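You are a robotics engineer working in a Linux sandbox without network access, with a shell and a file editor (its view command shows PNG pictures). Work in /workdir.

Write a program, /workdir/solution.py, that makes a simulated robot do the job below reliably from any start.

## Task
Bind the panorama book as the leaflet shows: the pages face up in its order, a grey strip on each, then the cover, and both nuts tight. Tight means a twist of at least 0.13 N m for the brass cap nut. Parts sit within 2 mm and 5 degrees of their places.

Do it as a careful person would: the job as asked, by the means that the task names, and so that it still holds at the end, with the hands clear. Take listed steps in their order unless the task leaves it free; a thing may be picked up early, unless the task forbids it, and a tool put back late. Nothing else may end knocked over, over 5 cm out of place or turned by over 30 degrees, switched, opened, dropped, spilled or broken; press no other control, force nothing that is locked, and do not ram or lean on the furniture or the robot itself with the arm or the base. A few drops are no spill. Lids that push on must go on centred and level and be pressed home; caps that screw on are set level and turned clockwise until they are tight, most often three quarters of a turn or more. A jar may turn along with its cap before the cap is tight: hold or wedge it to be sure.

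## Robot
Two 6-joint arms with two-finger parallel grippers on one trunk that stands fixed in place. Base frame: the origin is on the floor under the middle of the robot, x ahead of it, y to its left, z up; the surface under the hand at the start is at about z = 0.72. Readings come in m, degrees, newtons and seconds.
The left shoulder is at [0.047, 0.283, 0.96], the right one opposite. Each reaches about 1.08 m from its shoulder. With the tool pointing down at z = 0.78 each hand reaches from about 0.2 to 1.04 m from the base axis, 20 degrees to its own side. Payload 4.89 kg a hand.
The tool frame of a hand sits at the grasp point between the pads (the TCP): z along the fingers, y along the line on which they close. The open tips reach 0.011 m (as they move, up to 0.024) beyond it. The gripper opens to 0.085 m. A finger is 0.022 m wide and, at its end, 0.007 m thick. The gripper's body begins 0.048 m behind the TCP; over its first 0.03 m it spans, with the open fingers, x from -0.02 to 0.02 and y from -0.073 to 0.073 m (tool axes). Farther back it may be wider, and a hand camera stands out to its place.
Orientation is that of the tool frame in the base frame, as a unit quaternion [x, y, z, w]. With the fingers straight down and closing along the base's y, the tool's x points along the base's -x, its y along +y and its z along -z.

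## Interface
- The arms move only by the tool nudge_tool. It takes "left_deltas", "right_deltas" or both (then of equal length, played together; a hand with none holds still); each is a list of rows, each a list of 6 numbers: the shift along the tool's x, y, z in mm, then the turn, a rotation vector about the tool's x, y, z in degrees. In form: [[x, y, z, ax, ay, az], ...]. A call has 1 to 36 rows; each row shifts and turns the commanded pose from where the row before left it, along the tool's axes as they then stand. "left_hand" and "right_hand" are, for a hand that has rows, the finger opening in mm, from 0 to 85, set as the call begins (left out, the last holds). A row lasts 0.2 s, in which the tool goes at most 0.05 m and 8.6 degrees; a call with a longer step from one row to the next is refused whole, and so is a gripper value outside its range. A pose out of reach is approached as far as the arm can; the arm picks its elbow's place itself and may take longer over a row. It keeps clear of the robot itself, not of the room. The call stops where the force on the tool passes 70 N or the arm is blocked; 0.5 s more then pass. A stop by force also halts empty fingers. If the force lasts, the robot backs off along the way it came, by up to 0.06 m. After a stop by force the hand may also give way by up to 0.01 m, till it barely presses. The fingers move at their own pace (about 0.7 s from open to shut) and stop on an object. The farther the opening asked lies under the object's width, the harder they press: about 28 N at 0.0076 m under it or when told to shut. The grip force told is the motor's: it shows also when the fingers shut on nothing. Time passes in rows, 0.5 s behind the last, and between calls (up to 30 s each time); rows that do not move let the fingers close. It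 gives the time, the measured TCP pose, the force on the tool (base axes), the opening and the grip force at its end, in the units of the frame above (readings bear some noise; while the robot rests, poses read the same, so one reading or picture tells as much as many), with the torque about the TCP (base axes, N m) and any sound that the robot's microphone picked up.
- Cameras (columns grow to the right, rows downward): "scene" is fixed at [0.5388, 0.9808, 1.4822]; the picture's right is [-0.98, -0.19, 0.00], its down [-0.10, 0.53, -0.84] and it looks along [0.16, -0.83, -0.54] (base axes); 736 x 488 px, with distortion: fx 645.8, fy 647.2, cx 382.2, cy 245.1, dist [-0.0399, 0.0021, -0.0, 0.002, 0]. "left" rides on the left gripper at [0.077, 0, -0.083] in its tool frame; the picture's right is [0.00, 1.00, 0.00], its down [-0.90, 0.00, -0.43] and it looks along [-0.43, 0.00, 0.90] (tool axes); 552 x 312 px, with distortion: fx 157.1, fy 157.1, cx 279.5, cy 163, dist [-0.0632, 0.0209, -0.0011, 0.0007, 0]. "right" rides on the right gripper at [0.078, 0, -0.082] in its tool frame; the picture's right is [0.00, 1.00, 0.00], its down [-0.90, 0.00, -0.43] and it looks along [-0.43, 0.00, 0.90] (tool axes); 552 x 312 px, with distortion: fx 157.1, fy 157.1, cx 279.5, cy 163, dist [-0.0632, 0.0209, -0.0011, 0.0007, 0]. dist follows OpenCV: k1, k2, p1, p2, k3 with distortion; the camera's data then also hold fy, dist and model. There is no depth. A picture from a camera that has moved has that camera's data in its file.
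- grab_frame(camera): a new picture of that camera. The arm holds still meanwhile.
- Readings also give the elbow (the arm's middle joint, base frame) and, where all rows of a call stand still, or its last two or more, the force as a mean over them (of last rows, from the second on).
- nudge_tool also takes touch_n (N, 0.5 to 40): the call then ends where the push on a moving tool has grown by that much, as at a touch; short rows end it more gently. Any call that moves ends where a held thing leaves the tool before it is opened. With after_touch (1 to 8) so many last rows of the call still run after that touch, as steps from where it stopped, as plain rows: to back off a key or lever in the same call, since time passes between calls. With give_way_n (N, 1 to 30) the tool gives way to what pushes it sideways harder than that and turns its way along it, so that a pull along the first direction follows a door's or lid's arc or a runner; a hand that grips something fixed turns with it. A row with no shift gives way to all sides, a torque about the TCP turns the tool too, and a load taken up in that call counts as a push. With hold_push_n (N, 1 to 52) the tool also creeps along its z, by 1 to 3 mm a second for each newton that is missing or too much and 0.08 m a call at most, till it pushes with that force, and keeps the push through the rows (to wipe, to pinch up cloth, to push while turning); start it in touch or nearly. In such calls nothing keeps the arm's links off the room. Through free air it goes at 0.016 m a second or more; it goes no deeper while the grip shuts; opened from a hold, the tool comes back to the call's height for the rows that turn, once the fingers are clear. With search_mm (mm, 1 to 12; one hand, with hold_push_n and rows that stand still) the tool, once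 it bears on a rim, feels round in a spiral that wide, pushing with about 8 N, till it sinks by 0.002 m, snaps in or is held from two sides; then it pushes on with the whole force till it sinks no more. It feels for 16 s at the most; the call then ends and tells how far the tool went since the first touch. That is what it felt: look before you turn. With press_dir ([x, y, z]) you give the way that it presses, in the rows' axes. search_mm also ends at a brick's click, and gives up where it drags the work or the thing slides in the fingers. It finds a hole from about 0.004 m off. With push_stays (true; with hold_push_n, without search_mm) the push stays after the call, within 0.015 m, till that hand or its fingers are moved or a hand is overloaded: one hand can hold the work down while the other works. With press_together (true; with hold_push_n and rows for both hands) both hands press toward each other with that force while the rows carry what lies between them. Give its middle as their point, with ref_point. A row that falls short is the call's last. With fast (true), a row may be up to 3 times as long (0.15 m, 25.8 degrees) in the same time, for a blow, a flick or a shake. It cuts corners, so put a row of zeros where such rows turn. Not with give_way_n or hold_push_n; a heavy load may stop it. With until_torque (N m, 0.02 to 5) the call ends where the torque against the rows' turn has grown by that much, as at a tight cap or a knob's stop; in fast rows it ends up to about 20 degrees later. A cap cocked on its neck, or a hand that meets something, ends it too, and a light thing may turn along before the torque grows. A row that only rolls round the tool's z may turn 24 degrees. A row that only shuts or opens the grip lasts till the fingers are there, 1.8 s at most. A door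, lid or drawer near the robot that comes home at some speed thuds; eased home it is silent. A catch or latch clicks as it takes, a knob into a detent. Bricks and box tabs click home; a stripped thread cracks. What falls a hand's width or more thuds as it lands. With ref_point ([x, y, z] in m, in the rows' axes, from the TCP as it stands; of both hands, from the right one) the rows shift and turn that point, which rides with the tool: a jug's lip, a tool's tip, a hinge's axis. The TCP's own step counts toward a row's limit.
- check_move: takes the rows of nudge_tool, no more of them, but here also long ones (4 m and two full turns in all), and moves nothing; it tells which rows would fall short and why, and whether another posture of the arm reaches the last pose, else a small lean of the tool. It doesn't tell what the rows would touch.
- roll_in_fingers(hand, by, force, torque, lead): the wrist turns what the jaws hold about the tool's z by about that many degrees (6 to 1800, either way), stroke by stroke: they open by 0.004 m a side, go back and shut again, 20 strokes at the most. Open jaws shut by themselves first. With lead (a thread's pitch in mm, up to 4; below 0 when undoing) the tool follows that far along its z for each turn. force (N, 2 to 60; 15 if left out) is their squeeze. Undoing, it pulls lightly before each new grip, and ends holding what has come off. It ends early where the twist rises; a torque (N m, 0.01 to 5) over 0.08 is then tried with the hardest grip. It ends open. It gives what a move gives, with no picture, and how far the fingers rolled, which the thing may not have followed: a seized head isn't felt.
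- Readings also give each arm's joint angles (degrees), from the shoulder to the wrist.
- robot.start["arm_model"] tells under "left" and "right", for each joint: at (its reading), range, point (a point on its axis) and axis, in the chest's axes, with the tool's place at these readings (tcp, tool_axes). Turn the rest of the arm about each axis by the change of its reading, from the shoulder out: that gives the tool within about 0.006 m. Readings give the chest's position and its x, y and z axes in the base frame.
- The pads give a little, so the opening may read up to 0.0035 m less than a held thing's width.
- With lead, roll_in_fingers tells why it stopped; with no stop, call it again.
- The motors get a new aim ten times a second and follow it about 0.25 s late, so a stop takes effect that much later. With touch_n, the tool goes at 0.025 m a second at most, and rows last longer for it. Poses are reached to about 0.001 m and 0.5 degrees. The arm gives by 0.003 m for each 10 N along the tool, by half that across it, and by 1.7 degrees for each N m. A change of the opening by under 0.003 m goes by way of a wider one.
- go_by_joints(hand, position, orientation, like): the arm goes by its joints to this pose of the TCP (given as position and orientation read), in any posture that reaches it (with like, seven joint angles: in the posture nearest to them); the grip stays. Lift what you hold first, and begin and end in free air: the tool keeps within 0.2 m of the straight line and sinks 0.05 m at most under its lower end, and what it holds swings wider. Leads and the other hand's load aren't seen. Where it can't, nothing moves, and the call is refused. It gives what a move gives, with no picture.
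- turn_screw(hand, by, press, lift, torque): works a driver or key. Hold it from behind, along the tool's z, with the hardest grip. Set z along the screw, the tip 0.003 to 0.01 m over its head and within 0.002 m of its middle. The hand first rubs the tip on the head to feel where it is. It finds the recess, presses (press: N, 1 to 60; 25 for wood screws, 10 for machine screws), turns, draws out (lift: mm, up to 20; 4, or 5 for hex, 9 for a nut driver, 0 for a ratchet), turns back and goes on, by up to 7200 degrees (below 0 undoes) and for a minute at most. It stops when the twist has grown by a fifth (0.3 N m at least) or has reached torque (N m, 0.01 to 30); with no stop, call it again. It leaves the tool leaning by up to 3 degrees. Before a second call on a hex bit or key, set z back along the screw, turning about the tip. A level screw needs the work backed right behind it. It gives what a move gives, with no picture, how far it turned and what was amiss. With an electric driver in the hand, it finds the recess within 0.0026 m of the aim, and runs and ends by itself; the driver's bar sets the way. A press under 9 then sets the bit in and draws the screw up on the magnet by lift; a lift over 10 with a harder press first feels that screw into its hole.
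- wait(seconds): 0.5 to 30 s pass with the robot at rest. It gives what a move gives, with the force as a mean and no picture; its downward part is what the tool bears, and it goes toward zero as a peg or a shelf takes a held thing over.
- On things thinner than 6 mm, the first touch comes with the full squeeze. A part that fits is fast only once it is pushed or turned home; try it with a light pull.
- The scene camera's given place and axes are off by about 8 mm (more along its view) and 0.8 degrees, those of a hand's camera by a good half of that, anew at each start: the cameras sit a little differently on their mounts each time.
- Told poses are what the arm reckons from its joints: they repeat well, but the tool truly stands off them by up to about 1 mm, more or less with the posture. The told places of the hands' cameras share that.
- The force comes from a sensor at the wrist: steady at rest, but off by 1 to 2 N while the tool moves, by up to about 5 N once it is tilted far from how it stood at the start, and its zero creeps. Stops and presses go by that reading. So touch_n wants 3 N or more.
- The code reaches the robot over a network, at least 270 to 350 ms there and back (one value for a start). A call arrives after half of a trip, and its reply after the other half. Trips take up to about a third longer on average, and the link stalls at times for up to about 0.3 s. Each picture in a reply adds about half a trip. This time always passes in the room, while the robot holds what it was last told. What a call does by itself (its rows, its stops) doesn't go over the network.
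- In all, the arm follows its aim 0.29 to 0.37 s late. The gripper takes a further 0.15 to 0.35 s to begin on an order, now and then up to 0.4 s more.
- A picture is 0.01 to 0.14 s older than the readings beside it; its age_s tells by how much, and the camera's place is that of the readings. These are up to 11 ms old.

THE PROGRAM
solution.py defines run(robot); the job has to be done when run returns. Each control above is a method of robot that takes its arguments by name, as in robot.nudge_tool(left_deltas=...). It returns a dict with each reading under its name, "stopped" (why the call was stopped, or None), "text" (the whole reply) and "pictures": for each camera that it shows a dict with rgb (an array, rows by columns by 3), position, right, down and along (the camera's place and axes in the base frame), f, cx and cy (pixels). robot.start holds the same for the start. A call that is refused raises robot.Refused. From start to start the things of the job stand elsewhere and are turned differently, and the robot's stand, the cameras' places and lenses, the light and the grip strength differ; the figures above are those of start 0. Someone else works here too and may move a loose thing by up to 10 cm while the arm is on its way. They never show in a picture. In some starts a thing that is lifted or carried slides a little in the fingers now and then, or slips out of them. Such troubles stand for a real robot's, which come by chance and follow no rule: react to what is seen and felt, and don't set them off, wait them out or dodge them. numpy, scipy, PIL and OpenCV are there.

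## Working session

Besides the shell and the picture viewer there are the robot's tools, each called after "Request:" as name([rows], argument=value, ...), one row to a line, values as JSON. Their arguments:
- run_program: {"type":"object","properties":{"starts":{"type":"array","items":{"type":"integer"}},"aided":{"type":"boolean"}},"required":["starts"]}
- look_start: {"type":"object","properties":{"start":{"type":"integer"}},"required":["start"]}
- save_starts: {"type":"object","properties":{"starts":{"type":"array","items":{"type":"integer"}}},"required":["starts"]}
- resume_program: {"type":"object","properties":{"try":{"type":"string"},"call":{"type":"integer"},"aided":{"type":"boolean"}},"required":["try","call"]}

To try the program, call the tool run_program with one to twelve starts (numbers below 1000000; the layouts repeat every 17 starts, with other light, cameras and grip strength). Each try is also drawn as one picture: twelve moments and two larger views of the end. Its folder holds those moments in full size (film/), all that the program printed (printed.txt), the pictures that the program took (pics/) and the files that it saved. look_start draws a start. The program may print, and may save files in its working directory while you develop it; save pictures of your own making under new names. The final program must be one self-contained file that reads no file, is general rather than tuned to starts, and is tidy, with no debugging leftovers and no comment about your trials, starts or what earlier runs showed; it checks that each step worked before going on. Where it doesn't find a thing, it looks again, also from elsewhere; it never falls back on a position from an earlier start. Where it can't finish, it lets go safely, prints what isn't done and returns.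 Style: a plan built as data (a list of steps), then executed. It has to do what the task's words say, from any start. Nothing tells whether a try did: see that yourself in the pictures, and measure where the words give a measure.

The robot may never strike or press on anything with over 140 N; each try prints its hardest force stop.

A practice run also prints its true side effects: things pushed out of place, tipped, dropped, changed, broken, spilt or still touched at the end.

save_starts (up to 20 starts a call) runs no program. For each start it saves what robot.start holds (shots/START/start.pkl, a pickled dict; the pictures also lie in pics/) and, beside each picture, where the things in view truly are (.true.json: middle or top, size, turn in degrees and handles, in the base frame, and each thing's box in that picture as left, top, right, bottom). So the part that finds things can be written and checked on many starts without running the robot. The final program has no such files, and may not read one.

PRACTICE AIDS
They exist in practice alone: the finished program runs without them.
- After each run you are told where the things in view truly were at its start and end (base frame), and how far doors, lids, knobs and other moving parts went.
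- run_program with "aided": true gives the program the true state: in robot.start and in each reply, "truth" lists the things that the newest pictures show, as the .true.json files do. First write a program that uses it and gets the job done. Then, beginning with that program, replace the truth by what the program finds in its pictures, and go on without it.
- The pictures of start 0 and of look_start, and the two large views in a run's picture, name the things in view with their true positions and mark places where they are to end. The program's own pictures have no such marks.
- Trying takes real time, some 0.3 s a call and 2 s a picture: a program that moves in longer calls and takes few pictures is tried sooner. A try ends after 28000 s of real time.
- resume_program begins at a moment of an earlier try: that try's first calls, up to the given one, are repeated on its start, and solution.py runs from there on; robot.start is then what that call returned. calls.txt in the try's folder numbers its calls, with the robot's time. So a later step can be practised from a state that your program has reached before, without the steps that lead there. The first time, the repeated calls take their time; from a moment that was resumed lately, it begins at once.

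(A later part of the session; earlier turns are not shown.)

```bash
cd /workdir; cat src/30_shapes.py
```

```text
# ------------------------------------------------------------------------------------ shapes
# A part's frame lies in the middle of its underside: x along its length, y toward its holes.

HALF_LENGTH, HALF_WIDTH = 70.0, 28.0
HOLE_X, HOLE_Y, HOLE_RADIUS = 45.0, 20.0, 3.25
PAGE, HINGE, STRIP, COVER, NUT = 5.5, 2.0, 3.5, 4.0, 11.5
NUT_RADIUS, POST_RADIUS, POST = 9.0, 2.5, 39.0
BED = 20.0
BOARD, RAIL = 8.0, 17.0
RESTS = ("rest", "short rest")
RISE = {"strip": STRIP, "cover": COVER, "nut": 0.0, **dict.fromkeys(PAGE_ORDER, HINGE)}
SLIDING = np.array([1, 1, 0, 0, 0, 1])
OPPONENTS = np.array([(1, -1, 0), (0, -1, 1), (0.13, 0.13, 0.13)]).T


def line(colour, start, end, z, drop=0.0, rim=True, spacing=7.0):
    """Edge points, with the named colour to the left of the way from start to end.

    A row holds: point, direction, outward normal, height of the side that shares its colour, radius (of an
    upright rod), colour layer, and whether the colour ends there.
    """
    start, end = np.r_[start, z][:3], np.r_[end, z][:3]
    count = max(5, round(np.linalg.norm(end - start) / spacing))
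    along = unit(end - start)
    return [np.r_[start + (end - start) * (k + 0.5) / count, along, unit(np.cross(along, UP)), drop, 0, LAYER[colour], rim]
            for k in range(count)]


def chain(colour, points, z, drop=0.0, **options):
    return [row for a, b in zip(points, points[1:]) for row in line(colour, a, b, z, drop, **options)]


def frame(colour, x, y0, y1, z, drop=0.0, **options):
    return chain(colour, [(-x, y0), (x, y0), (x, y1), (-x, y1), (-x, y0)], z, drop, **options)


def circle(colour, centre, radius, z, drop=0.0, count=8, rim=True):
    """Edge points round a disc, or round a hole if the radius is negative."""
    angles = np.arange(count) * 2 * np.pi / count
    return [np.r_[np.r_[centre, z] + radius * out, np.cross(UP, out), out, drop, 0, LAYER[colour], rim]
            for out in np.c_[np.cos(angles), np.sin(angles), 0 * angles]]


def holes(colour, y, z):
    return [row for x in (-HOLE_X, HOLE_X) for row in circle(colour, (x, y), -HOLE_RADIUS, z, rim=False)]


def posts(level=0.0):
    sides = [np.r_[x, HOLE_Y, z, UP, 0, 0, 0, 0, side * POST_RADIUS, LAYER["brass"], 0]
             for x in (-HOLE_X, HOLE_X) for side in (-1, 1) for z in np.linspace(level + 4, POST - 1, 14)]
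    return sides + [row for x in (-HOLE_X, HOLE_X) for row in circle("brass", (x, HOLE_Y), POST_RADIUS, POST, rim=False)]


class Shape:
    """What is known of a kind of thing: its solids, its edges and how it may lie."""

    def __init__(self, solids, edges, levels, play, marks=(), insets=(2.5,), ground="ground", half_turn=False):
        self.solids, self.levels, self.half_turn = solids, levels, half_turn
        self.play = np.r_[play[:3], np.radians(play[3:])]
        self.set_edges(edges)
        points, outward, layer = self.points[self.rim], self.outward[self.rim], self.layer[self.rim]
        inside = np.vstack([points - inset * outward for inset in insets])
        outside = np.vstack([points + (inset + 2) * outward for inset in insets])
        layer = np.tile(layer, len(insets))
        spots = [(inside, layer, 1.0), (inside, LAYER[ground], -0.7), (outside, layer, -0.6)]
        spots += [(np.linspace(a, b, 8), LAYER[colour], weight) for colour, a, b, weight in marks]
        self.spots = np.vstack([p for p, _, _ in spots])
        self.spot_layer = np.hstack([np.broadcast_to(k, len(p)) for p, k, _ in spots])
        self.spot_weight = np.hstack([np.full(len(p), w) for p, _, w in spots]) / len(inside)
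        self.inside = slice(len(inside))
        # When a part leans steeply, its side comes into view, and the spots beside it have to make way.
        self.spot_dodge = np.zeros_like(self.spots)
        self.spot_dodge[2 * len(inside):3 * len(inside), 2] = -5 * np.tile(outward[:, 1], len(insets))
        self.corners = np.vstack([corners(box) for box in solids])
        self.top = self.corners[:, 2].max()

    def set_edges(self, edges):
        rows = np.array(edges)
        self.points, self.along, self.outward = rows[:, 0:3], rows[:, 3:6], rows[:, 6:9]
        self.drop, self.radius, self.layer, self.rim = rows[:, 9], rows[:, 10], rows[:, 11].astype(int), rows[:, 12] > 0

    @cached_property
    def face(self):
        """Points all over the top."""
        return np.vstack([lattice(*(np.linspace(a + 1, b - 1, int(b - a) // 4 + 1) for a, b in (box[0:2], box[2:4])), [box[5]])
                          for box in self.solids])

    @property
    def sole(self):
        return self.face * (1, 1, 0)

    def outline(self, place, view):
        """The edge points that make the shape's outline in a view, and their outward normals."""
        sight = apply(inverse(place), view.pose[:3, 3]) - self.points
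        outward = self.outward + np.sign(self.radius)[:, None] * unit(np.cross(sight, UP))
        lit = self.rim & (self.outward @ place[2, :3] > 0.35)
        lowered = np.where(lit, self.points[:, 2], self.drop) * (np.sum(sight * self.outward, 1) > 0)
        return self.points + np.abs(self.radius)[:, None] * outward - lowered[:, None] * UP, outward


LOOSE = dict(levels=(1, 9, 18), play=(4, 4, 5, 12, 5, 4))
X, Y = HALF_LENGTH, HALF_WIDTH


def page_shape(colour):
    edges = (frame(colour, X, -Y, 10, PAGE, PAGE / 2) + holes("white", HOLE_Y, HINGE)
             + chain("white", [(X, 10), (X, Y), (-X, Y), (-X, 10)], HINGE)
             + frame(colour, 62, -23, 5, PAGE, rim=False, spacing=12))
    return Shape([(-X, X, -Y, 10, 0, PAGE), (-X, X, 10, Y, 0, HINGE)], edges, **LOOSE)


def rest_shape(half):
    return Shape([(-75, 75, -half, half, 0, BOARD)] + [(x - 4, x + 4, -half, half, BOARD, RAIL) for x in (-56, 56)],
                 frame("wood", 75, -half, half, BOARD, BOARD, spacing=12), (0,), (4, 4, 0, 0, 0, 3),
                 [(colour, (x, -half + 22, BOARD), (x, half - 22, BOARD), weight)
                  for x in (-45, -15, 15, 45) for colour, weight in (("wood", 1.5), ("table", -1.5))],
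                 insets=(3, 10), ground="table", half_turn=True)


SHAPES = {colour: page_shape(colour) for colour in PAGE_ORDER}
SHAPES["strip"] = Shape([(-X, X, -8, 8, 0, STRIP)], frame("grey", X, -8, 8, STRIP, spacing=5.5) + holes("grey", 0, STRIP),
                        marks=[("grey", (x, -0.5, STRIP), (x, 0.5, STRIP), -0.2) for x in (-HOLE_X, HOLE_X)], half_turn=True, **LOOSE)
SHAPES["cover"] = Shape([(-X, X, -Y, Y, 0, COVER)], frame("leather", X, -Y, Y, COVER, COVER) + holes("leather", HOLE_Y, COVER),
                        marks=[("leather", (-40, y, COVER), (40, y, COVER), np.sign(y)) for y in (-11, -7, 9, 13)], **LOOSE)
SHAPES["nut"] = Shape([(-NUT_RADIUS, NUT_RADIUS, -NUT_RADIUS, NUT_RADIUS, 0, NUT)],
                      circle("brass", (0, 0), NUT_RADIUS - 0.7, NUT, count=24), (0, 8), (3, 3, 0, 0, 0, 0), insets=(3,))
SHAPES["book"] = Shape([(-X - 11, X + 11, -35, 35, -BED, 0), (-X - 11, -X, -35, 35, 0, 10), (X, X + 11, -35, 35, 0, 10)]
                       + [(x - 2.5, x + 2.5, HOLE_Y - 2.5, HOLE_Y + 2.5, 0, POST) for x in (-HOLE_X, HOLE_X)],
                       frame("leather", X, -Y, Y, 0, COVER / 2) + posts(), (BED,), (3, 3, 1, 0, 0, 3),
                       [("wood", (x, -25, 6), (x, 25, 6), 1) for x in (-76, 76)]
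                       + [("brass", (x, HOLE_Y, POST - 9), (x, HOLE_Y, POST - 1), 3) for x in (-HOLE_X, HOLE_X)], ground="table")
SHAPES["rest"] = rest_shape(125)
SHAPES["short rest"] = rest_shape(115)
SHAPES["leaflet"] = Shape([(-215, 215, z * 0.47 - 4, 190, 0, z + 15) for z in range(0, 260, 15)], line("white", (-210, 0), (210, 0), 0, spacing=12), (0,), (8, 4, 0, 0, 0, 2), insets=(4,))


@dataclass(eq=False)
class Thing:
    """A thing on the table. `under` names the part that hides some of it."""
    kind: str
    pose: np.ndarray
    score: float = 0.0
    closeups: tuple = ()
    under: str = None

    @property
    def shape(self):
        return SHAPES[self.kind]

    @property
    def centre(self):
        return apply(self.pose, (0, 0, self.shape.top / 2))

    def seen_by(self, camera):
        return any(view.camera is camera for view in self.closeups)


# ------------------------------------------------------------------------- finding the things

def best_views(thing, views, count=4):
    """The views that show most of a thing, from nearest by, each with a weight."""
    points = apply(thing.pose, thing.shape.points)
    rated = []
    for view in views:
        shown = sample(view.clear, view.project(points)[None]).mean()
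        sight = view.pose[:3, 3] - points.mean(0)
        if shown > 0.3 and np.hypot(*sight[:2]) < 60 + 1.3 * sight[2]:
            rated.append((shown * sight[2] / np.linalg.norm(sight) ** 2, view))
    return sorted(rated, key=lambda pair: -pair[0])[:count]


def spot_values(shape, places, rated):
    """For each of several poses and each spot of the shape: how well it is seen, and in its colour."""
    steepness = np.interp(places[:, 2, 1], (-0.85, -0.55, 0.55, 0.85), (-1, 0, 0, 1))
    spots = shape.spots + steepness[:, None, None] * shape.spot_dodge
    points = spots @ places[:, :3, :3].transpose(0, 2, 1) + places[:, None, :3, 3]
    seen = coloured = 0.0
    for weight, view in rated:
        pixels = view.project(points)
        shown = weight * sample(view.clear, pixels)
        seen, coloured = seen + shown, coloured + shown * view.colour_at(pixels, shape.spot_layer)
    return seen / rated[0][0], coloured / (seen + 0.02 * rated[0][0])


def rate(thing, views):
    """How much of the thing the views can show, and how well that matches (1 at best)."""
    rated = best_views(thing, views)
    if not rated:
        return 0.0, 0.0
    shape = thing.shape
    seen, values = (row[0] for row in spot_values(shape, thing.pose[None], rated))
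    shown = np.mean(seen[shape.inside] > 0.3)
    return shown, values @ shape.spot_weight / max(shown, 0.5)


def settle(thing, views, play, rounds=10):
    """Moves a thing to where its colours match best, by random search."""
    rated, shape = best_views(thing, views), thing.shape
    if not rated:
        return thing
    chance = np.random.default_rng(0)
    mean = np.zeros(6)
    for _ in range(rounds):
        trials = mean + play * np.r_[np.zeros((1, 6)), chance.normal(size=(59, 6))]
        places = np.tile(np.eye(4), (len(trials), 1, 1))
        places[:, :3, :3], places[:, :3, 3] = Rotation.from_rotvec(trials[:, 3:]).as_matrix(), trials[:, :3]
        places = thing.pose @ places
        lowest = (places[:, 2, :3] @ shape.corners.T).min(1) + places[:, 2, 3]
        scores = spot_values(shape, places, rated)[1] @ shape.spot_weight - 0.03 * np.maximum(0, TABLE - 1 - lowest)
        elite = trials[np.argsort(-scores)[:10]]
        play = 0.45 * play + 0.55 * np.sqrt(np.mean((elite - (mean + elite.mean(0)) / 2) ** 2, 0))
        mean = elite.mean(0)
    return Thing(thing.kind, thing.pose @ twist(mean))


def find_edges(shape, place, view, reach):
    """Points of the shape's outline, where the picture shows them, their normals and weights."""
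    points, outward = shape.outline(place, view)
    places, normals = edge_normals(lambda p: view.project(apply(place, p)), points, shape.along, outward)
    steps = np.arange(-reach - 2, reach + 2.01, 0.5)
    pixels = places[:, None] + steps[:, None] * normals[:, None]
    shades = sample(view.rgb, pixels, cv2.INTER_CUBIC)
    shades /= shades.mean(1, keepdims=True) + 4
    change = np.linalg.norm((shades[:, 6:-2] - shades[:, 2:-6]) @ OPPONENTS, axis=2)
    colour = view.colour_at(pixels, shape.layer[:, None])
    ending = np.where(shape.rim[:, None], np.maximum(colour[:, :-8] - colour[:, 8:], 0), 0.7)
    nearness = np.exp(-0.5 * (steps[4:-4] / reach) ** 2)
    best = (np.sqrt(change) * ending * nearness).argmax(1)
    rows = np.arange(len(best))
    found = peak(change * (np.abs(np.arange(change.shape[1]) - best[:, None]) <= 2))
    weights = ending[rows, best] * np.minimum(change[rows, best] / 0.12, 1) * (np.abs(steps[4] + 0.5 * found) < reach - 0.4)
    places = places + (steps[4] + 0.5 * found)[:, None] * normals
    weights *= sample(view.clear, places[None])[0] > 0.99
    keep = weights > 0.2
    return points[keep], places[keep], normals[keep], weights[keep]


def fit_edges(shape, place, views, play=None, reaches=(4, 2.5, 2)):
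    """The pose, near the given one, at which the shape's edges lie on those in the pictures."""
    play = shape.play if play is None else play
    state = np.zeros(6)
    for reach in reaches:
        found = [(view, *find_edges(shape, place @ twist(state * play), view, reach)) for view in views]

        def misfit(x):
            moved = place @ twist(x * play)
            gaps = [weights * tamed(np.sum((view.project(apply(moved, points)) - places) * normals, 1) / (0.25 * reach))
                    for view, points, places, normals, weights in found]
            return np.hstack([gap * np.sqrt(25 / max(len(gap), 25)) for gap in gaps] + [x / 2])

        state = least_squares(misfit, state, max_nfev=12).x
    return place @ twist(state * play)


def edges_met(shape, place, view):
    """How many of the shape's edge points lie right on an edge in the picture."""
    points, places, normals, weights = find_edges(shape, place, view, 2)
    return weights @ np.exp(-(np.sum((view.project(apply(place, points)) - places) * normals, 1) / 0.6) ** 2)


def measure(thing, views, spread=1.0, freedom=1):
    """The thing as the views show it, searched for round the given pose."""
    shape = thing.shape
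    if spread:
        thing = settle(thing, views, shape.play * freedom * spread)
    chosen = [view for _, view in best_views(thing, views)]
    place = fit_edges(shape, thing.pose, chosen, shape.play * freedom)
    if shape.play[3] and apply(place, shape.corners * (1, 1, 0))[:, 2].max() < TABLE + 4:
        place = fit_edges(shape, levelled(place, TABLE), chosen, shape.play * SLIDING)
    thing = Thing(thing.kind, place)
    thing.score = rate(thing, views)[1]
    return thing
```

```bash
cd /workdir; cat src/35_scene.py
```

```text
def measure_anew(guess, views):
    """As measure, but also trying what the guess is easily mistaken for."""
    def likelihood(candidate):
        return candidate.score - 0.002 * slope(candidate.pose) + 0.12 * (candidate.kind == "rest")

    thing = measure(guess, views)
    kind, rivals = thing.kind, []
    if kind in ("cover", "book") or (kind in PAGE_ORDER and thing.score < 0.6):
        rivals.append(Thing(kind, thing.pose @ turn("z", 180)))
    if kind in RESTS:
        rivals += [Thing(other, thing.pose @ pose((0, y, 0))) for other in RESTS for y in (-10, 10) if other != kind]
    if thing.score < 0.75 and thing.shape.play[3]:
        level = levelled(thing.pose, thing.pose[2, 3] + 3)
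        rivals += [Thing(kind, level @ turn("x", roll)) for roll in (-50, -22, 22, 50)]
        rivals += [Thing(kind, thing.pose @ pose((x, 0, 0))) for x in ((-30, -15, 0, 15, 30) if kind == "strip" else (0,))]
    return max([thing] + [measure(rival, views) for rival in rivals], key=likelihood)


class Chart:
    """What the views show, laid out on level planes over the table, one map for each colour."""

    CELL, MARGIN, BORDER = 2.0, 280.0, 115

    def __init__(self, views):
        places = np.array([view.pose[:2, 3] for view in views])
        self.views, self.planes = views, {}
        self.origin = places.min(0) - self.MARGIN
        self.size = np.ceil((np.ptp(places, axis=0) + 2 * self.MARGIN) / self.CELL).astype(int)
        self.cells = self.origin + self.CELL * lattice(*map(range, self.size)).reshape(*self.size, 2)
        self.open = np.ones(self.size, np.uint8)

    def pixels(self, points):
        return ((points[..., :2] - self.origin) / self.CELL)[..., ::-1]

    def plane(self, height):
        if height not in self.planes:
            maps, total = np.zeros((len(LAYER), *self.size), np.float32), np.zeros(self.size, np.float32)
            for view in self.views:
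                corner = ((view.pose[:2, 3] - self.MARGIN - self.origin) / self.CELL).astype(int)
                window = tuple(slice(c, c + int(2 * self.MARGIN / self.CELL)) for c in corner)
                cells = self.cells[window]
                pixels = view.project(np.dstack([cells, np.full(cells.shape[:2], height)])).astype(np.float32)
                slant = np.linalg.norm(cells - view.pose[:2, 3], axis=2) / (view.pose[2, 3] - height)
                weight = (sample(view.clear, pixels) * np.exp(-3 * slant ** 2)).astype(np.float32)
                total[window] += weight
                for layer, colour in zip(maps, np.split(view.layers, len(LAYER))):
                    layer[window] += weight * sample(colour, pixels)
            self.planes[height] = maps / (255 * (total + 1e-3))
        return self.planes[height] * self.open

    def patch(self, thing, margin):
        points = thing.shape.corners
        points = apply(thing.pose, points + margin * np.sign(points - points.mean(0)) * (1, 1, 0))
        return cv2.fillConvexPoly(np.zeros_like(self.open), cv2.convexHull(self.pixels(points).round().astype(np.int32)), 1)

    def close(self, thing):
        """Takes the thing's patch out of the maps."""
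        self.open &= 1 - self.patch(thing, 2)

    def table(self):
        """A map of as much of the table as the views show: how far inside its edge each cell lies."""
        ground = cv2.blur(self.plane(TABLE)[LAYER["ground"]], (3, 3)) > 0.6
        ground = cv2.morphologyEx(ground.astype(np.uint8), cv2.MORPH_OPEN, np.ones((9, 9), np.uint8))
        parts = cv2.findContours(cv2.dilate(ground, np.ones((41, 41), np.uint8)), cv2.RETR_EXTERNAL, cv2.CHAIN_APPROX_NONE)[0]
        ground &= cv2.fillPoly(np.zeros_like(ground), [max(parts, key=cv2.contourArea)], 1)
        top = cv2.fillConvexPoly(np.zeros_like(ground), cv2.convexHull(cv2.findNonZero(ground)), 1)
        return cv2.distanceTransform(top, cv2.DIST_L2, 3) * self.CELL

    def best_guess(self, kind, levels=None):
        """The level pose at which a kind of thing matches the maps best."""
        shape, best = SHAPES[kind], Thing(kind, np.eye(4))
        width = np.ptp(shape.points, axis=0)[:2].min()
        stride = 1 if kind in ("strip", "nut") else 3 if kind in RESTS else 2
        yaws = {"nut": (0,), "leaflet": range(-120, -59, 2)}.get(kind, range(0, 180 if shape.half_turn else 360, 4))
        # A part that leans looks narrower, and the middle of a strip may be hidden.
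        variants = [(0.7, 0)] * bool(shape.play[3]) + [(1, 0)] + [(0.4, 0), (1, -45), (1, 45)] * (kind == "strip")
        for level in levels or shape.levels:
            maps = self.plane(TABLE + min((0, 5, 13, 22, 33, 44, 55, 66), key=lambda z: abs(z - level - np.median(shape.spots[:, 2]))))
            around = cv2.blur(maps[shape.layer[0]], (int(width / self.CELL) + 3,) * 2)[::stride, ::stride]
            seeds = np.argwhere(around > min(0.6 * around.max(), 0.2 if kind == "strip" else 0.4)) * stride
            if around.max() < 0.06:
                continue
            maps = np.pad(maps, ((0, 0), (0, self.BORDER), (0, self.BORDER)))
            steps = np.array([maps.shape[2], 1])
            for yaw, (narrowing, slide) in itertools.product(yaws, variants):
                local = turn("z", yaw) @ pose((slide, 0, 0))
                offsets = (apply(local, shape.spots * (1, narrowing, 1))[:, :2] / self.CELL).round().astype(int)
                spots = offsets @ steps + shape.spot_layer * maps[0].size
                scores = maps.ravel()[(seeds @ steps)[:, None] + spots] @ np.float32(shape.spot_weight)
                if scores.max() > best.score:
                    best = Thing(kind, pose(np.r_[self.cells[tuple(seeds[scores.argmax()])], TABLE + level]) @ local, scores.max())
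        return best


def shared(thing, other, solids=slice(None)):
    """Which spots of a thing's rim lie over or under the other thing, or some of its solids."""
    points = apply(inverse(other.pose) @ thing.pose, thing.shape.spots[thing.shape.inside])[:, :2]
    box = np.reshape(other.shape.solids[solids], (-1, 3, 2))[:, :2]
    return np.all((points > box.min((0, 2))) & (points < box.max((0, 2))), 1)


def overlap(thing, other):
    return shared(thing, other).mean()


def way_out(strip, page):
    """The shortest slide, in its own axes, that takes a strip out of a page without more of it going into the frame."""
    for length, angle in lattice(range(5, 200, 5), range(0, 360, 5)):
        slide = length * turn("z", angle)[:3, 0]
        if not overlap(Thing("strip", strip.pose @ pose(slide)), page):
            way = [shared(Thing("strip", strip.pose @ pose(slide * share)), page, slice(1)) for share in np.linspace(0, 1, 8)]
            if np.mean(np.any(way, 0) & ~way[0]) < 0.04:
                return slide
    raise Trouble("the strip has no way out of the page")


def hides(page, strip, views):
    """Whether the views show the page and not the strip where the two cross."""
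    spots, rated = np.flatnonzero(shared(strip, page)), best_views(strip, views)
    return len(spots) > 2 and bool(rated) and np.quantile(spot_values(strip.shape, strip.pose[None], rated)[1][0, spots], 0.35) < 0.3


def lies_on(upper, lower):
    points = apply(inverse(upper.pose) @ lower.pose, lower.shape.face)
    below = np.all(np.abs(points[:, :2]) < upper.shape.corners[:, :2].max(0) - 0.5, 1)
    return below.sum() > 1 and upper.under != lower.kind and (lower.under == upper.kind or points[below, 2].mean() < 2.8)


def apart(thing, other):
    return np.linalg.norm(thing.centre - other.centre)


# Kinds that are searched for together, how many of them at most, and the match that is enough.
SEARCH = (((*PAGE_ORDER, "cover"), 6, 0.5), (("strip",), 6, 0.25), (("nut",), 3, 0.4), (RESTS, 4, 0.35))
HIDING = {"book": (np.eye(4), (-HALF_LENGTH, HALF_LENGTH, -HALF_WIDTH, HALF_WIDTH, 0, POST + 4)),
          "leaflet": (turn("x", -25), (-225, 225, -5, 10, -5, 310))}


class Scene:
    """The things on the table, as last seen."""

    def __init__(self, views):
        self.things, self.fixed, self.stack = [], {}, []
        self.overview = Chart(views)
        self.table = self.overview.table()
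        for kind in ("leaflet", "book"):
            shown = self.masked(views)
            chart, found = Chart(shown), []
            for _ in range(2):
                guess = chart.best_guess(kind)
                if guess.score > 0.3:
                    found.append(measure_anew(guess, shown))
                    chart.close(guess)
            if any(thing.score > 0.45 for thing in found):
                self.fixed[kind] = max(found, key=lambda thing: thing.score)

    @property
    def level(self):
        """How high the bound parts stand on the back cover."""
        return sum(RISE[thing.kind] for thing in self.stack)

    def of_kind(self, *kinds):
        return [thing for thing in self.things if thing.kind in kinds]

    def lying_on(self, thing):
        return [other for other in self.of_kind(*RISE) if other is not thing and lies_on(other, thing)]

    def holder(self, thing):
        """The bound page that a thing is wedged in, if there is one."""
        return next((page for page in self.stack if page.kind == thing.under and overlap(thing, page)), None)

    def on_book(self):
        """The loose things that stick in the bound pages or lie on them."""
        top = Thing("cover", shifted(self.fixed["book"].pose, UP * (self.level - COVER)))
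        return [thing for thing in self.things if self.holder(thing)] or self.lying_on(top)

    def inside_table(self, points):
        return sample(self.table, self.overview.pixels(points))

    def masked(self, views, subject=None):
        """The views, less what lies off the table, the leaflet and, unless the subject lies on it, the book."""
        masked = []
        for view in views:
            rays = view.camera.rays @ view.pose[:3, :3].T
            ground = view.pose[:3, 3] + rays * (view.pose[2, 3] - TABLE) / np.maximum(-rays[..., 2:], 1e-3)
            hidden = self.inside_table(ground) < 3
            for kind, thing in self.fixed.items():
                if not (kind == "book" and subject and overlap(subject, thing)):
                    hidden |= view.shows(thing.pose @ HIDING[kind][0], HIDING[kind][1])
            masked.append(view.without(hidden))
        return masked

    def update(self, views):
        """Checks the known things against the views and adds what else they show."""
        whole, views = views, self.masked(views)
        chart, things = Chart(views), []
        for kinds, count, enough in SEARCH:
            sure, doubtful, unseen = [], [], []
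            for thing in (thing for thing in self.things if thing.kind in kinds):
                shown, score = rate(thing, views)
                if shown < 0.6:
                    unseen.append(thing)
                elif score > (0.7 * thing.score if thing.kind in RESTS else 0.68):
                    sure.append(thing)
                elif score > 0.6 * enough:
                    doubtful.append(measure(thing, views, 0.5))
            for thing in sure + unseen:
                chart.close(thing)
            known = sure + unseen + [thing for thing in things if thing.kind == "yellow" and "nut" in kinds]
            sure += self.search(chart, kinds, count - len(sure), enough, known, [thing.kind for thing in sure + self.stack])
            for thing in [thing for thing in doubtful if thing.score > 0.8 * enough] + unseen:
                if not any(overlap(thing, other) > 0.5 if kinds[0] not in PAGE_ORDER else other.kind == thing.kind for other in sure):
                    sure.append(thing)
                    chart.close(thing)
            things += sure
        self.things = things
        for strip in self.of_kind("strip"):
            if rate(strip, views)[0] > 0.6 and not self.holder(strip):
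                strip.under = next((page.kind for page in self.of_kind(*PAGE_ORDER, "cover") if hides(page, strip, views)), None)
        self.search_wedged(whole)

    def review(self, thing, views):
        """Takes in close views of a thing and of what lies round it."""
        if overlap(thing, self.fixed["book"]):
            self.things.remove(thing)
            self.search_book(thing, self.masked(views, thing))
        self.update(views)
        found = min(self.of_kind(thing.kind), key=lambda other: apart(other, thing), default=None)
        if found and apart(found, thing) < 50:
            seen = found if self.holder(found) else measure_anew(found, self.masked(views, found))
            found.pose, found.score, found.closeups = seen.pose, seen.score, views
            if found.score < 0.2:
                self.things.remove(found)

    def search_book(self, guess, views):
        """Looks for a part that should lie on the book or half on it."""
        known = [thing for thing in self.things + self.stack[-1:] if thing.kind == guess.kind]
        seen = measure_anew(guess, views)
        if seen.score < 0.6:
            chart = Chart(views)
            for thing in known:
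                chart.close(thing)
            guess = chart.best_guess(guess.kind, (BED + self.level, BED + (self.level + POST) / 2, BED + POST))
            if guess.score > 0.15:
                seen = max(seen, measure_anew(guess, views), key=lambda thing: thing.score)
        if seen.score > 0.35 and all(apart(seen, thing) > 6 for thing in known):
            self.things.append(seen)

    def search_wedged(self, views):
        """Looks for a strip that sticks in a bound page, having come along with it."""
        chart, found = Chart(self.masked(views, self.fixed["book"])), []
        for page in (page for page in self.stack if page.kind in PAGE_ORDER):
            chart.open = chart.patch(page, 70) - chart.patch(page, 3)
            for _ in range(3):
                guess = chart.best_guess("strip", (page.pose[2, 3] + 1 - TABLE,))
                if guess.score < 0.12:
                    break
                chart.close(guess)
                strip = measure(guess, chart.views, freedom=SLIDING)
                print("   wedged?", page.kind, "%.2f %.2f %.2f" % (guess.score, strip.score, overlap(strip, page)), strip.centre.round(), hides(page, strip, chart.views))  # DEV
                if strip.score > 0.2 and overlap(strip, page) < 0.8 and hides(page, strip, chart.views):
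                    found.append(replace(strip, under=page.kind))
        if found:
            strip = max(found, key=lambda strip: strip.score)
            self.things = [thing for thing in self.things if thing.kind != "strip" or overlap(thing, strip) < 0.3] + [strip]

    def search(self, chart, kinds, count, enough, known, settled):
        """Up to `count` more things of these kinds, the best matches first."""
        single = kinds[0] in PAGE_ORDER
        guesses = {kind: chart.best_guess(kind) for kind in kinds if not (single and kind in settled)}
        found = []
        for _ in range(count + 3):
            guess = max(guesses.values(), key=lambda thing: thing.score, default=None)
            if guess is None or guess.score < 0.15 or len(found) >= count:
                break
            thing = measure_anew(guess, chart.views)
            if thing.score > enough and all(overlap(thing, other) < (0.1 if thing.kind == "nut" else 0.6) for other in known + found):
                found.append(thing)
                chart.close(thing)
                if single:
                    del guesses[thing.kind]
            elif single:
                del guesses[guess.kind]
                continue
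            else:
                chart.close(guess)
            guesses = {kind: chart.best_guess(kind) if overlap(old, guess) > 0.1 or not single else old
                       for kind, old in guesses.items()}
        return found
```

```bash
cd /workdir; cat src/40_arm.py src/45_grasps.py
```

```text
# -------------------------------------------------------------------------------------- arms

WRIST_LIMIT = 168.0


class Arm:
    """One arm with its gripper and camera. `aim` follows the pose that the arm is told."""

    def __init__(self, robot, side):
        self.robot, self.side, self.reading = robot, side, robot.start
        model = robot.start["arm_model"][side]
        joints = (np.array(model["point"]) + robot.start["chest position"]) * 1000
        across = np.array(model["axis"][1])
        links = np.diff(joints[2:5], axis=0)
        self.base = joints[0]
        self.span = np.linalg.norm(links - np.outer(links @ across, across), axis=1).sum()
        self.offset = (joints[5] - joints[0]) @ across
        self.wrist_link = abs((joints[6] - joints[5]) @ model["axis"][5])
        self.hand_length = np.linalg.norm((np.array(model["tcp"]) - model["point"][6]) * 1000) + self.wrist_link
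        self.aim = self.measured()
        self.camera = Camera(robot.start["pictures"][side], self.aim)
        self.load = None

    def measured(self):
        axes = Rotation.from_quat(self.reading[self.side + "_orientation"]).as_matrix()
        return pose(np.array(self.reading[self.side + "_position"]) * 1000, axes)

    @property
    def opening(self):
        return self.reading[self.side + "_gripper_width"] * 1000

    @property
    def force(self):
        return np.array(self.reading[self.side + "_wrist_force"])

    @property
    def torque(self):
        return self.reading[self.side + "_ft_torque"][2]

    @property
    def grip_force(self):
        return self.reading[self.side + "_grip_force"]

    @property
    def holds(self):
        return bool(self.load) and abs(self.opening - self.load.width) < 3 and self.grip_force > 5

    def posture(self, tool):
        """Spare reach, turn of the last joint, bearing of the arm and the two wrist centres."""
        along = tool[:3, 2]
        outer = tool[:3, 3] - self.hand_length * along
        ray = (outer - self.base)[:2]
        bearing = np.arctan2(ray[1], ray[0]) - np.arcsin(self.offset / np.linalg.norm(ray))
        ahead = np.array([np.cos(bearing), np.sin(bearing), 0.0])
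        across = np.array([-ahead[1], ahead[0], 0.0])
        link = unit(np.array([-along[2] * across[1], along[2] * across[0],
                              along[0] * across[1] - along[1] * across[0]]))
        inner = outer - self.wrist_link * link
        spare = self.span - np.hypot((inner - self.base) @ ahead, inner[2] - self.base[2])
        roll = np.degrees(np.arctan2(-link @ tool[:3, 1], -link @ tool[:3, 0]))
        return spare, roll, np.degrees(bearing), inner, outer

    def reaches(self, tool, spare=3.0):
        room, roll = self.posture(tool)[:2]
        return room >= spare and abs(roll) <= WRIST_LIMIT

    def outward(self, point):
        return unit(np.r_[(point - self.base)[:2], 0.0])

    def drawn_in(self, tool, spare=3.0):
        """The pose, moved toward the shoulder as far as it takes to be within reach."""
        for _ in range(4):
            lack = spare - self.posture(tool)[0]
            if lack > 0:
                tool = shifted(tool, -lack * self.outward(tool[:3, 3]))
        return tool

    def between(self, start, end, step, angle):
        """Poses from start to end; the wrist turns the way that its joint allows."""
        ends = []
        for tool in (start, end):
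            yaw, lean = yaw_and_lean(tool)
            _, roll, bearing = self.posture(tool)[:3]
            ends.append(np.r_[tool[:3, 3], roll + bearing + wrap(yaw - roll - bearing), lean])
        change = ends[1] - ends[0]
        swing = np.hypot(change[3], np.degrees(np.linalg.norm(change[4:])))
        count = max(1, int(np.ceil(max(np.linalg.norm(change[:3]) / step, swing / angle))))
        states = (ends[0] + change * i / count for i in range(1, count))
        return [self.drawn_in(tool_pose(s[:3], s[3], s[4:]), 1.0) for s in states] + [end]

    def path(self, *targets, step=44.0):
        poses = [self.aim]
        for target in targets:
            poses += self.between(poses[-1], target, step, 7.5)
        return poses

    def follow(self, path, opening=None, lag=8.0, **options):
        """Goes along the poses. Returns why the arm stopped short, or None."""
        if opening is not None:
            options[self.side + "_hand"] = float(np.clip(opening, 0, 85))
        while len(path) > 1:
            part, path = path[:37], path[36:]
            steps = [untwist(inverse(a) @ b) for a, b in zip(part, part[1:])]
            options[self.side + "_deltas"] = [np.r_[s[:3], np.degrees(s[3:])].round(4).tolist() for s in steps]
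            self.reading = self.robot.nudge_tool(**options)
            self.aim = part[-1]
            if self.reading["stopped"] or distance(self.measured(), self.aim) > lag:
                self.aim = self.measured()
                return self.reading["stopped"] or "fell short"
        return None

    def move(self, *targets, opening=None, step=44.0):
        path = self.path(*targets, step=step)
        reason = self.follow(path + path[-1:], opening)
        if reason:
            raise Trouble(f"the {self.side} arm stopped: {reason}")

    def feel(self, target, slow=8.0, force=3.5):
        """Goes straight to the target, the last mm slowly. Tells whether it touched something."""
        way = (target - self.aim)[:3, 3]
        near = shifted(target, -unit(way) * min(slow, np.linalg.norm(way)))
        if self.follow(self.path(near, step=4.0) + self.between(near, target, 1.0, 2.0), touch_n=force) is None:
            return False
        self.aim = shifted(target, unit(way) * (unit(way) @ (self.measured() - target)[:3, 3]))
        return True

    def press(self, opening=None):
        """Keeps a light push along the fingers for a moment, or while they move."""
        self.follow([self.aim] * 4, opening, hold_push_n=4)
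        self.aim = self.measured()

    def bear_down(self, force, *targets, **options):
        """Pushes straight down, on the spot or on the way through the targets."""
        down = self.aim[:3, :3].T @ -UP
        self.follow([self.aim] * 2 + self.path(*targets, step=2.5), hold_push_n=force, press_dir=down.tolist(), **options)
        self.aim = self.measured()

    def roll(self, degrees, step, **options):
        """Turns the hand about its own axis. Returns why it stopped short, or None."""
        angles = np.linspace(0, degrees, int(abs(degrees) / step) + 2)
        return self.follow([self.aim @ turn("z", angle) for angle in angles], **options)

    def lift(self, height, step=10.0):
        self.move(self.drawn_in(shifted(self.aim, UP * height)), step=step)

    def grip(self, opening):
        self.move(opening=opening)

    def look(self):
        picture = self.robot.grab_frame(camera=self.side)["pictures"][self.side]
        view = View(picture, self.camera, self.opening, self.measured()[:3, 3])
        self.aim = self.aim @ twist(0.3 * untwist(inverse(self.aim) @ view.tool))
        return view

# ------------------------------------------------------------------------------------ grasps

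def gripper_points(opening, closed=None):
    """Points on the gripper's underside in the tool frame, over all the way that its fingers close."""
    closed = opening if closed is None else closed
    tip, half = tip_reach(closed), opening / 2
    finger = np.vstack([lattice(np.linspace(-11, 11, 5), np.linspace(closed / 2, half + 7.5, 4), [tip]),
                        lattice((-11, 0, 11), (half, half + 7.5), (tip - 7, tip - 14)),
                        lattice((-15, 0, 15), (half + 10, half + 20), (tip - 22, tip - 34)),
                        lattice((-20, 20), (12, 42, 73), [-45])])
    return np.vstack([finger, finger * (1, -1, 1), lattice((60, 97), (-20, 0, 20), (-58, -100))])


# Balls that cover a hand with its camera and wrist: x, y and z in the tool frame, and the radius.
HAND = np.array([(0, 0, 10, 15), (0, -25, -25, 22), (0, 25, -25, 22), (0, -45, -60, 28), (0, 45, -60, 28), (78, 0, -83, 32)]
                + [(0, 0, -z, 48) for z in range(110, 300, 45)], float)


def clearances(tools, other):
    """How far a hand in each of these poses stays from a hand in the other pose."""
    balls = np.array([apply(tool, HAND[:, :3]) for tool in tools])
    gaps = np.linalg.norm(balls[:, :, None] - apply(other, HAND[:, :3]), axis=3)
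    return (gaps - HAND[:, 3] - HAND[:, 3:]).min((1, 2))


def stacked(axes, positions):
    places = np.tile(np.eye(4), (len(axes), 1, 1))
    places[:, :3, :3], places[:, :3, 3] = axes, positions
    return places


class Relief:
    """How high the things on the table stand, mm by mm."""

    ORIGIN, SIZE = np.array([400, -800]), np.array([900, 1600])

    def __init__(self, things):
        heights = np.full(self.SIZE, TABLE, np.float32)
        for thing in things:
            normal = thing.pose[:3, 2]
            for box in thing.shape.solids:
                points = apply(thing.pose, corners(box)) - (*self.ORIGIN, 0)
                low, high = (np.clip(bound[:2].round().astype(int), 0, self.SIZE) for bound in (points.min(0), points.max(0) + 1))
                if np.all(high > low):
                    outline = cv2.convexHull(((points[:, :2] - low)[:, ::-1] * 16).astype(np.int32))
                    inside = cv2.fillConvexPoly(np.zeros(high - low, np.uint8), outline, 1, shift=4)
                    cells = lattice(*map(range, low, high)).reshape(*(high - low), 2)
                    top = np.minimum(points[1, 2] - (cells - points[1, :2]) @ normal[:2] / normal[2], points[:, 2].max())
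                    window = heights[low[0]:high[0], low[1]:high[1]]
                    window[:] = np.maximum(window, inside * top)
        self.maps = {0: heights}

    def room(self, places, points, margin):
        """For each pose, how far the lowest of the points stays above all that is within the margin."""
        if margin not in self.maps:
            disc = np.linalg.norm(lattice(*[range(-margin, margin + 1)] * 2), axis=1) < margin + 0.5
            self.maps[margin] = cv2.dilate(self.maps[0], disc.reshape(2 * margin + 1, -1).astype(np.uint8))
        places = np.float32(places)
        x, y, z = (places[..., axis, :3] @ np.float32(points).T + places[..., axis, 3:] for axis in range(3))
        rows, columns = (np.clip(c - first + 0.5, 0, size - 1).astype(int) for c, first, size in zip((x, y), self.ORIGIN, self.SIZE))
        return (z - self.maps[margin][rows, columns]).min(-1)


@dataclass
class Span:
    """Two opposite edges to take a part by: their y, their heights, and how low the tips should go."""
    sides: tuple
    tops: tuple
    level: float
    cost: float = 0.0


SPANS = {colour: [Span((-Y, Y), (PAGE, HINGE), -1.5), Span((-Y, 10), (PAGE, PAGE), HINGE, 1.0)] for colour in PAGE_ORDER}
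SPANS.update(strip=[Span((-8, 8), (STRIP, STRIP), -1.5)], cover=[Span((-Y, Y), (COVER, COVER), -1.5)],
             nut=[Span((-NUT_RADIUS, NUT_RADIUS), (NUT, NUT), 3.0)])
# The gap between a pad and the part on the way down, the margin kept to other things, and the cost.
APPROACHES = ((5.0, 4, 0.0), (3.0, 2, 0.8), (1.5, 1, 2.5), (1.2, 0, 6.0))


@dataclass
class Grasp:
    """A way to take a thing. `lands` tells if the tips go down on something, `hold` is the thing's pose in the tool frame."""
    thing: Thing
    tool: np.ndarray
    width: float
    opening: float
    lands: bool
    cost: float
    hold: np.ndarray


def grasps(thing, relief):
    """The ways to take a thing by two opposite edges without touching others."""
    if thing.kind == "nut":
        grid = lattice([0], range(0, 360, 10), (0, -6, 6, -12, 12), range(-40, 41, 8), [0])
    else:
        rolls = np.r_[0, -5, 5, -10, 10, np.degrees(np.arctan2(-thing.pose[2, 1], thing.pose[2, 2])) * np.array([0.75, 1])]
        grid = lattice(range(-60, 61, 5), [0], rolls, range(-40, 41, 8), (0, 180))
    offset, spin, roll, pitch, flip = grid.T
    spun = Rotation.from_euler("z", spin, degrees=True)
    axes = (spun * Rotation.from_euler("XYZ", np.c_[roll, pitch, flip], degrees=True)).as_matrix() @ FINGERS_DOWN[:3, :3]
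    along = axes[:, :, 2]
    lean = np.degrees(np.arccos(np.clip(-along @ thing.pose[2, :3], -1, 1)))
    corner = np.abs(np.tan(np.radians(pitch))) * (thing.kind != "nut")
    found = []
    for span, (gap, margin, tightness) in itertools.product(SPANS[thing.kind], APPROACHES):
        def point(y, z):
            return spun.apply(np.c_[offset, np.full((len(offset), 2), (y, z))])

        middle = point(np.mean(span.sides), (np.mean(span.tops) + max(span.level, 0)) / 2)

        def depth(y, z):
            return np.sum((point(y, z) - middle) * along, 1)

        if span.level == HINGE:
            wanted = depth(span.sides[1], HINGE) - 11 * corner - (gap + 7.5) * np.sin(np.radians(np.maximum(-roll, 0)))
        else:
            wanted = np.maximum(*(depth(y, span.level) for y in span.sides)) - 7 * corner
        widths = np.ptp(span.sides) * np.cos(np.radians(roll)) + (min(span.tops) - max(span.level, 0)) * np.abs(np.sin(np.radians(roll)))
        reached, room, tools = wanted.copy(), np.zeros(len(grid)), np.zeros((len(grid), 4, 4))
        for width in np.unique(widths):
            chosen = np.flatnonzero((widths == width) & (lean < 45))
            points = gripper_points(width + 2 * gap, width)
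            for _ in range(3):
                reached[chosen] += np.minimum(room[chosen], 0) / np.cos(np.radians(lean[chosen]))
                tools[chosen] = thing.pose @ stacked(axes[chosen], middle[chosen] + (reached[chosen, None] - tip_reach(width)) * along[chosen])
                room[chosen] = relief.room(tools[chosen], points, margin)
        bites = np.array([(reached + 7 * corner - depth(y, top)) * -along[:, 2] for y, top in zip(span.sides, span.tops)])
        bite = bites.min(0) / (2.5 if thing.kind == "nut" else 1)
        costs = (span.cost + tightness + (offset / 32) ** 2 + (pitch / 22) ** 2 + (lean / 40) ** 2 + np.minimum((roll / 7) ** 2, 5 + np.abs(roll) / 8)
                 + 0.8 * np.maximum(3.3 - bite, 0) ** 2)
        for k in np.flatnonzero((lean < 45) & (room > -0.2) & (bite > 1.0) & (bites.max(0) < 32)):
            found.append(Grasp(thing, tools[k], widths[k], widths[k] + 2 * gap, room[k] < 1 or span.level == HINGE, costs[k],
                               inverse(tools[k]) @ thing.pose @ turn("z", spin[k])))
    return found


def pinches(thing, relief):
    """The ways to take a strip that leans on something by its faces, which sets it on edge."""
    if thing.kind != "strip" or abs(thing.pose[2, 1]) < 0.4:
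        return []
    side, found = np.sign(thing.pose[2, 1]), []
    for offset, flip, (gap, margin, tightness) in itertools.product(range(-50, 51, 10), (0, 180), APPROACHES):
        edge = pose(apply(thing.pose, (offset, 8 * side, 0))) @ turn("z", heading(thing.pose)) @ pose((0, -4 * side, 1))
        tool = edge @ pose((0, 0, tip_reach(STRIP) - 8)) @ turn("z", flip) @ FINGERS_DOWN
        raised = max(0.0, -relief.room(tool, gripper_points(8 + 2 * gap, 6), margin))
        if raised < 6:
            tool = shifted(tool, UP * raised)
            upright = edge @ turn("x", 90 * side) @ pose((-offset, -8 * side, -STRIP / 2))
            cost = 3 + tightness + (offset / 32) ** 2 + raised / 3
            found.append(Grasp(thing, tool, STRIP, 8 + 2 * gap, raised > 0, cost, inverse(tool) @ upright))
    return found


def finger_zone(kind):
    """Points on the ground beside a part that must be free if it is to be taken by its middle."""
    half = SHAPES[kind].corners[:, 1].max()
    return lattice(range(-15, 16, 5), np.r_[half:half + 16:4, -half:-half - 16:-4], [0])
```

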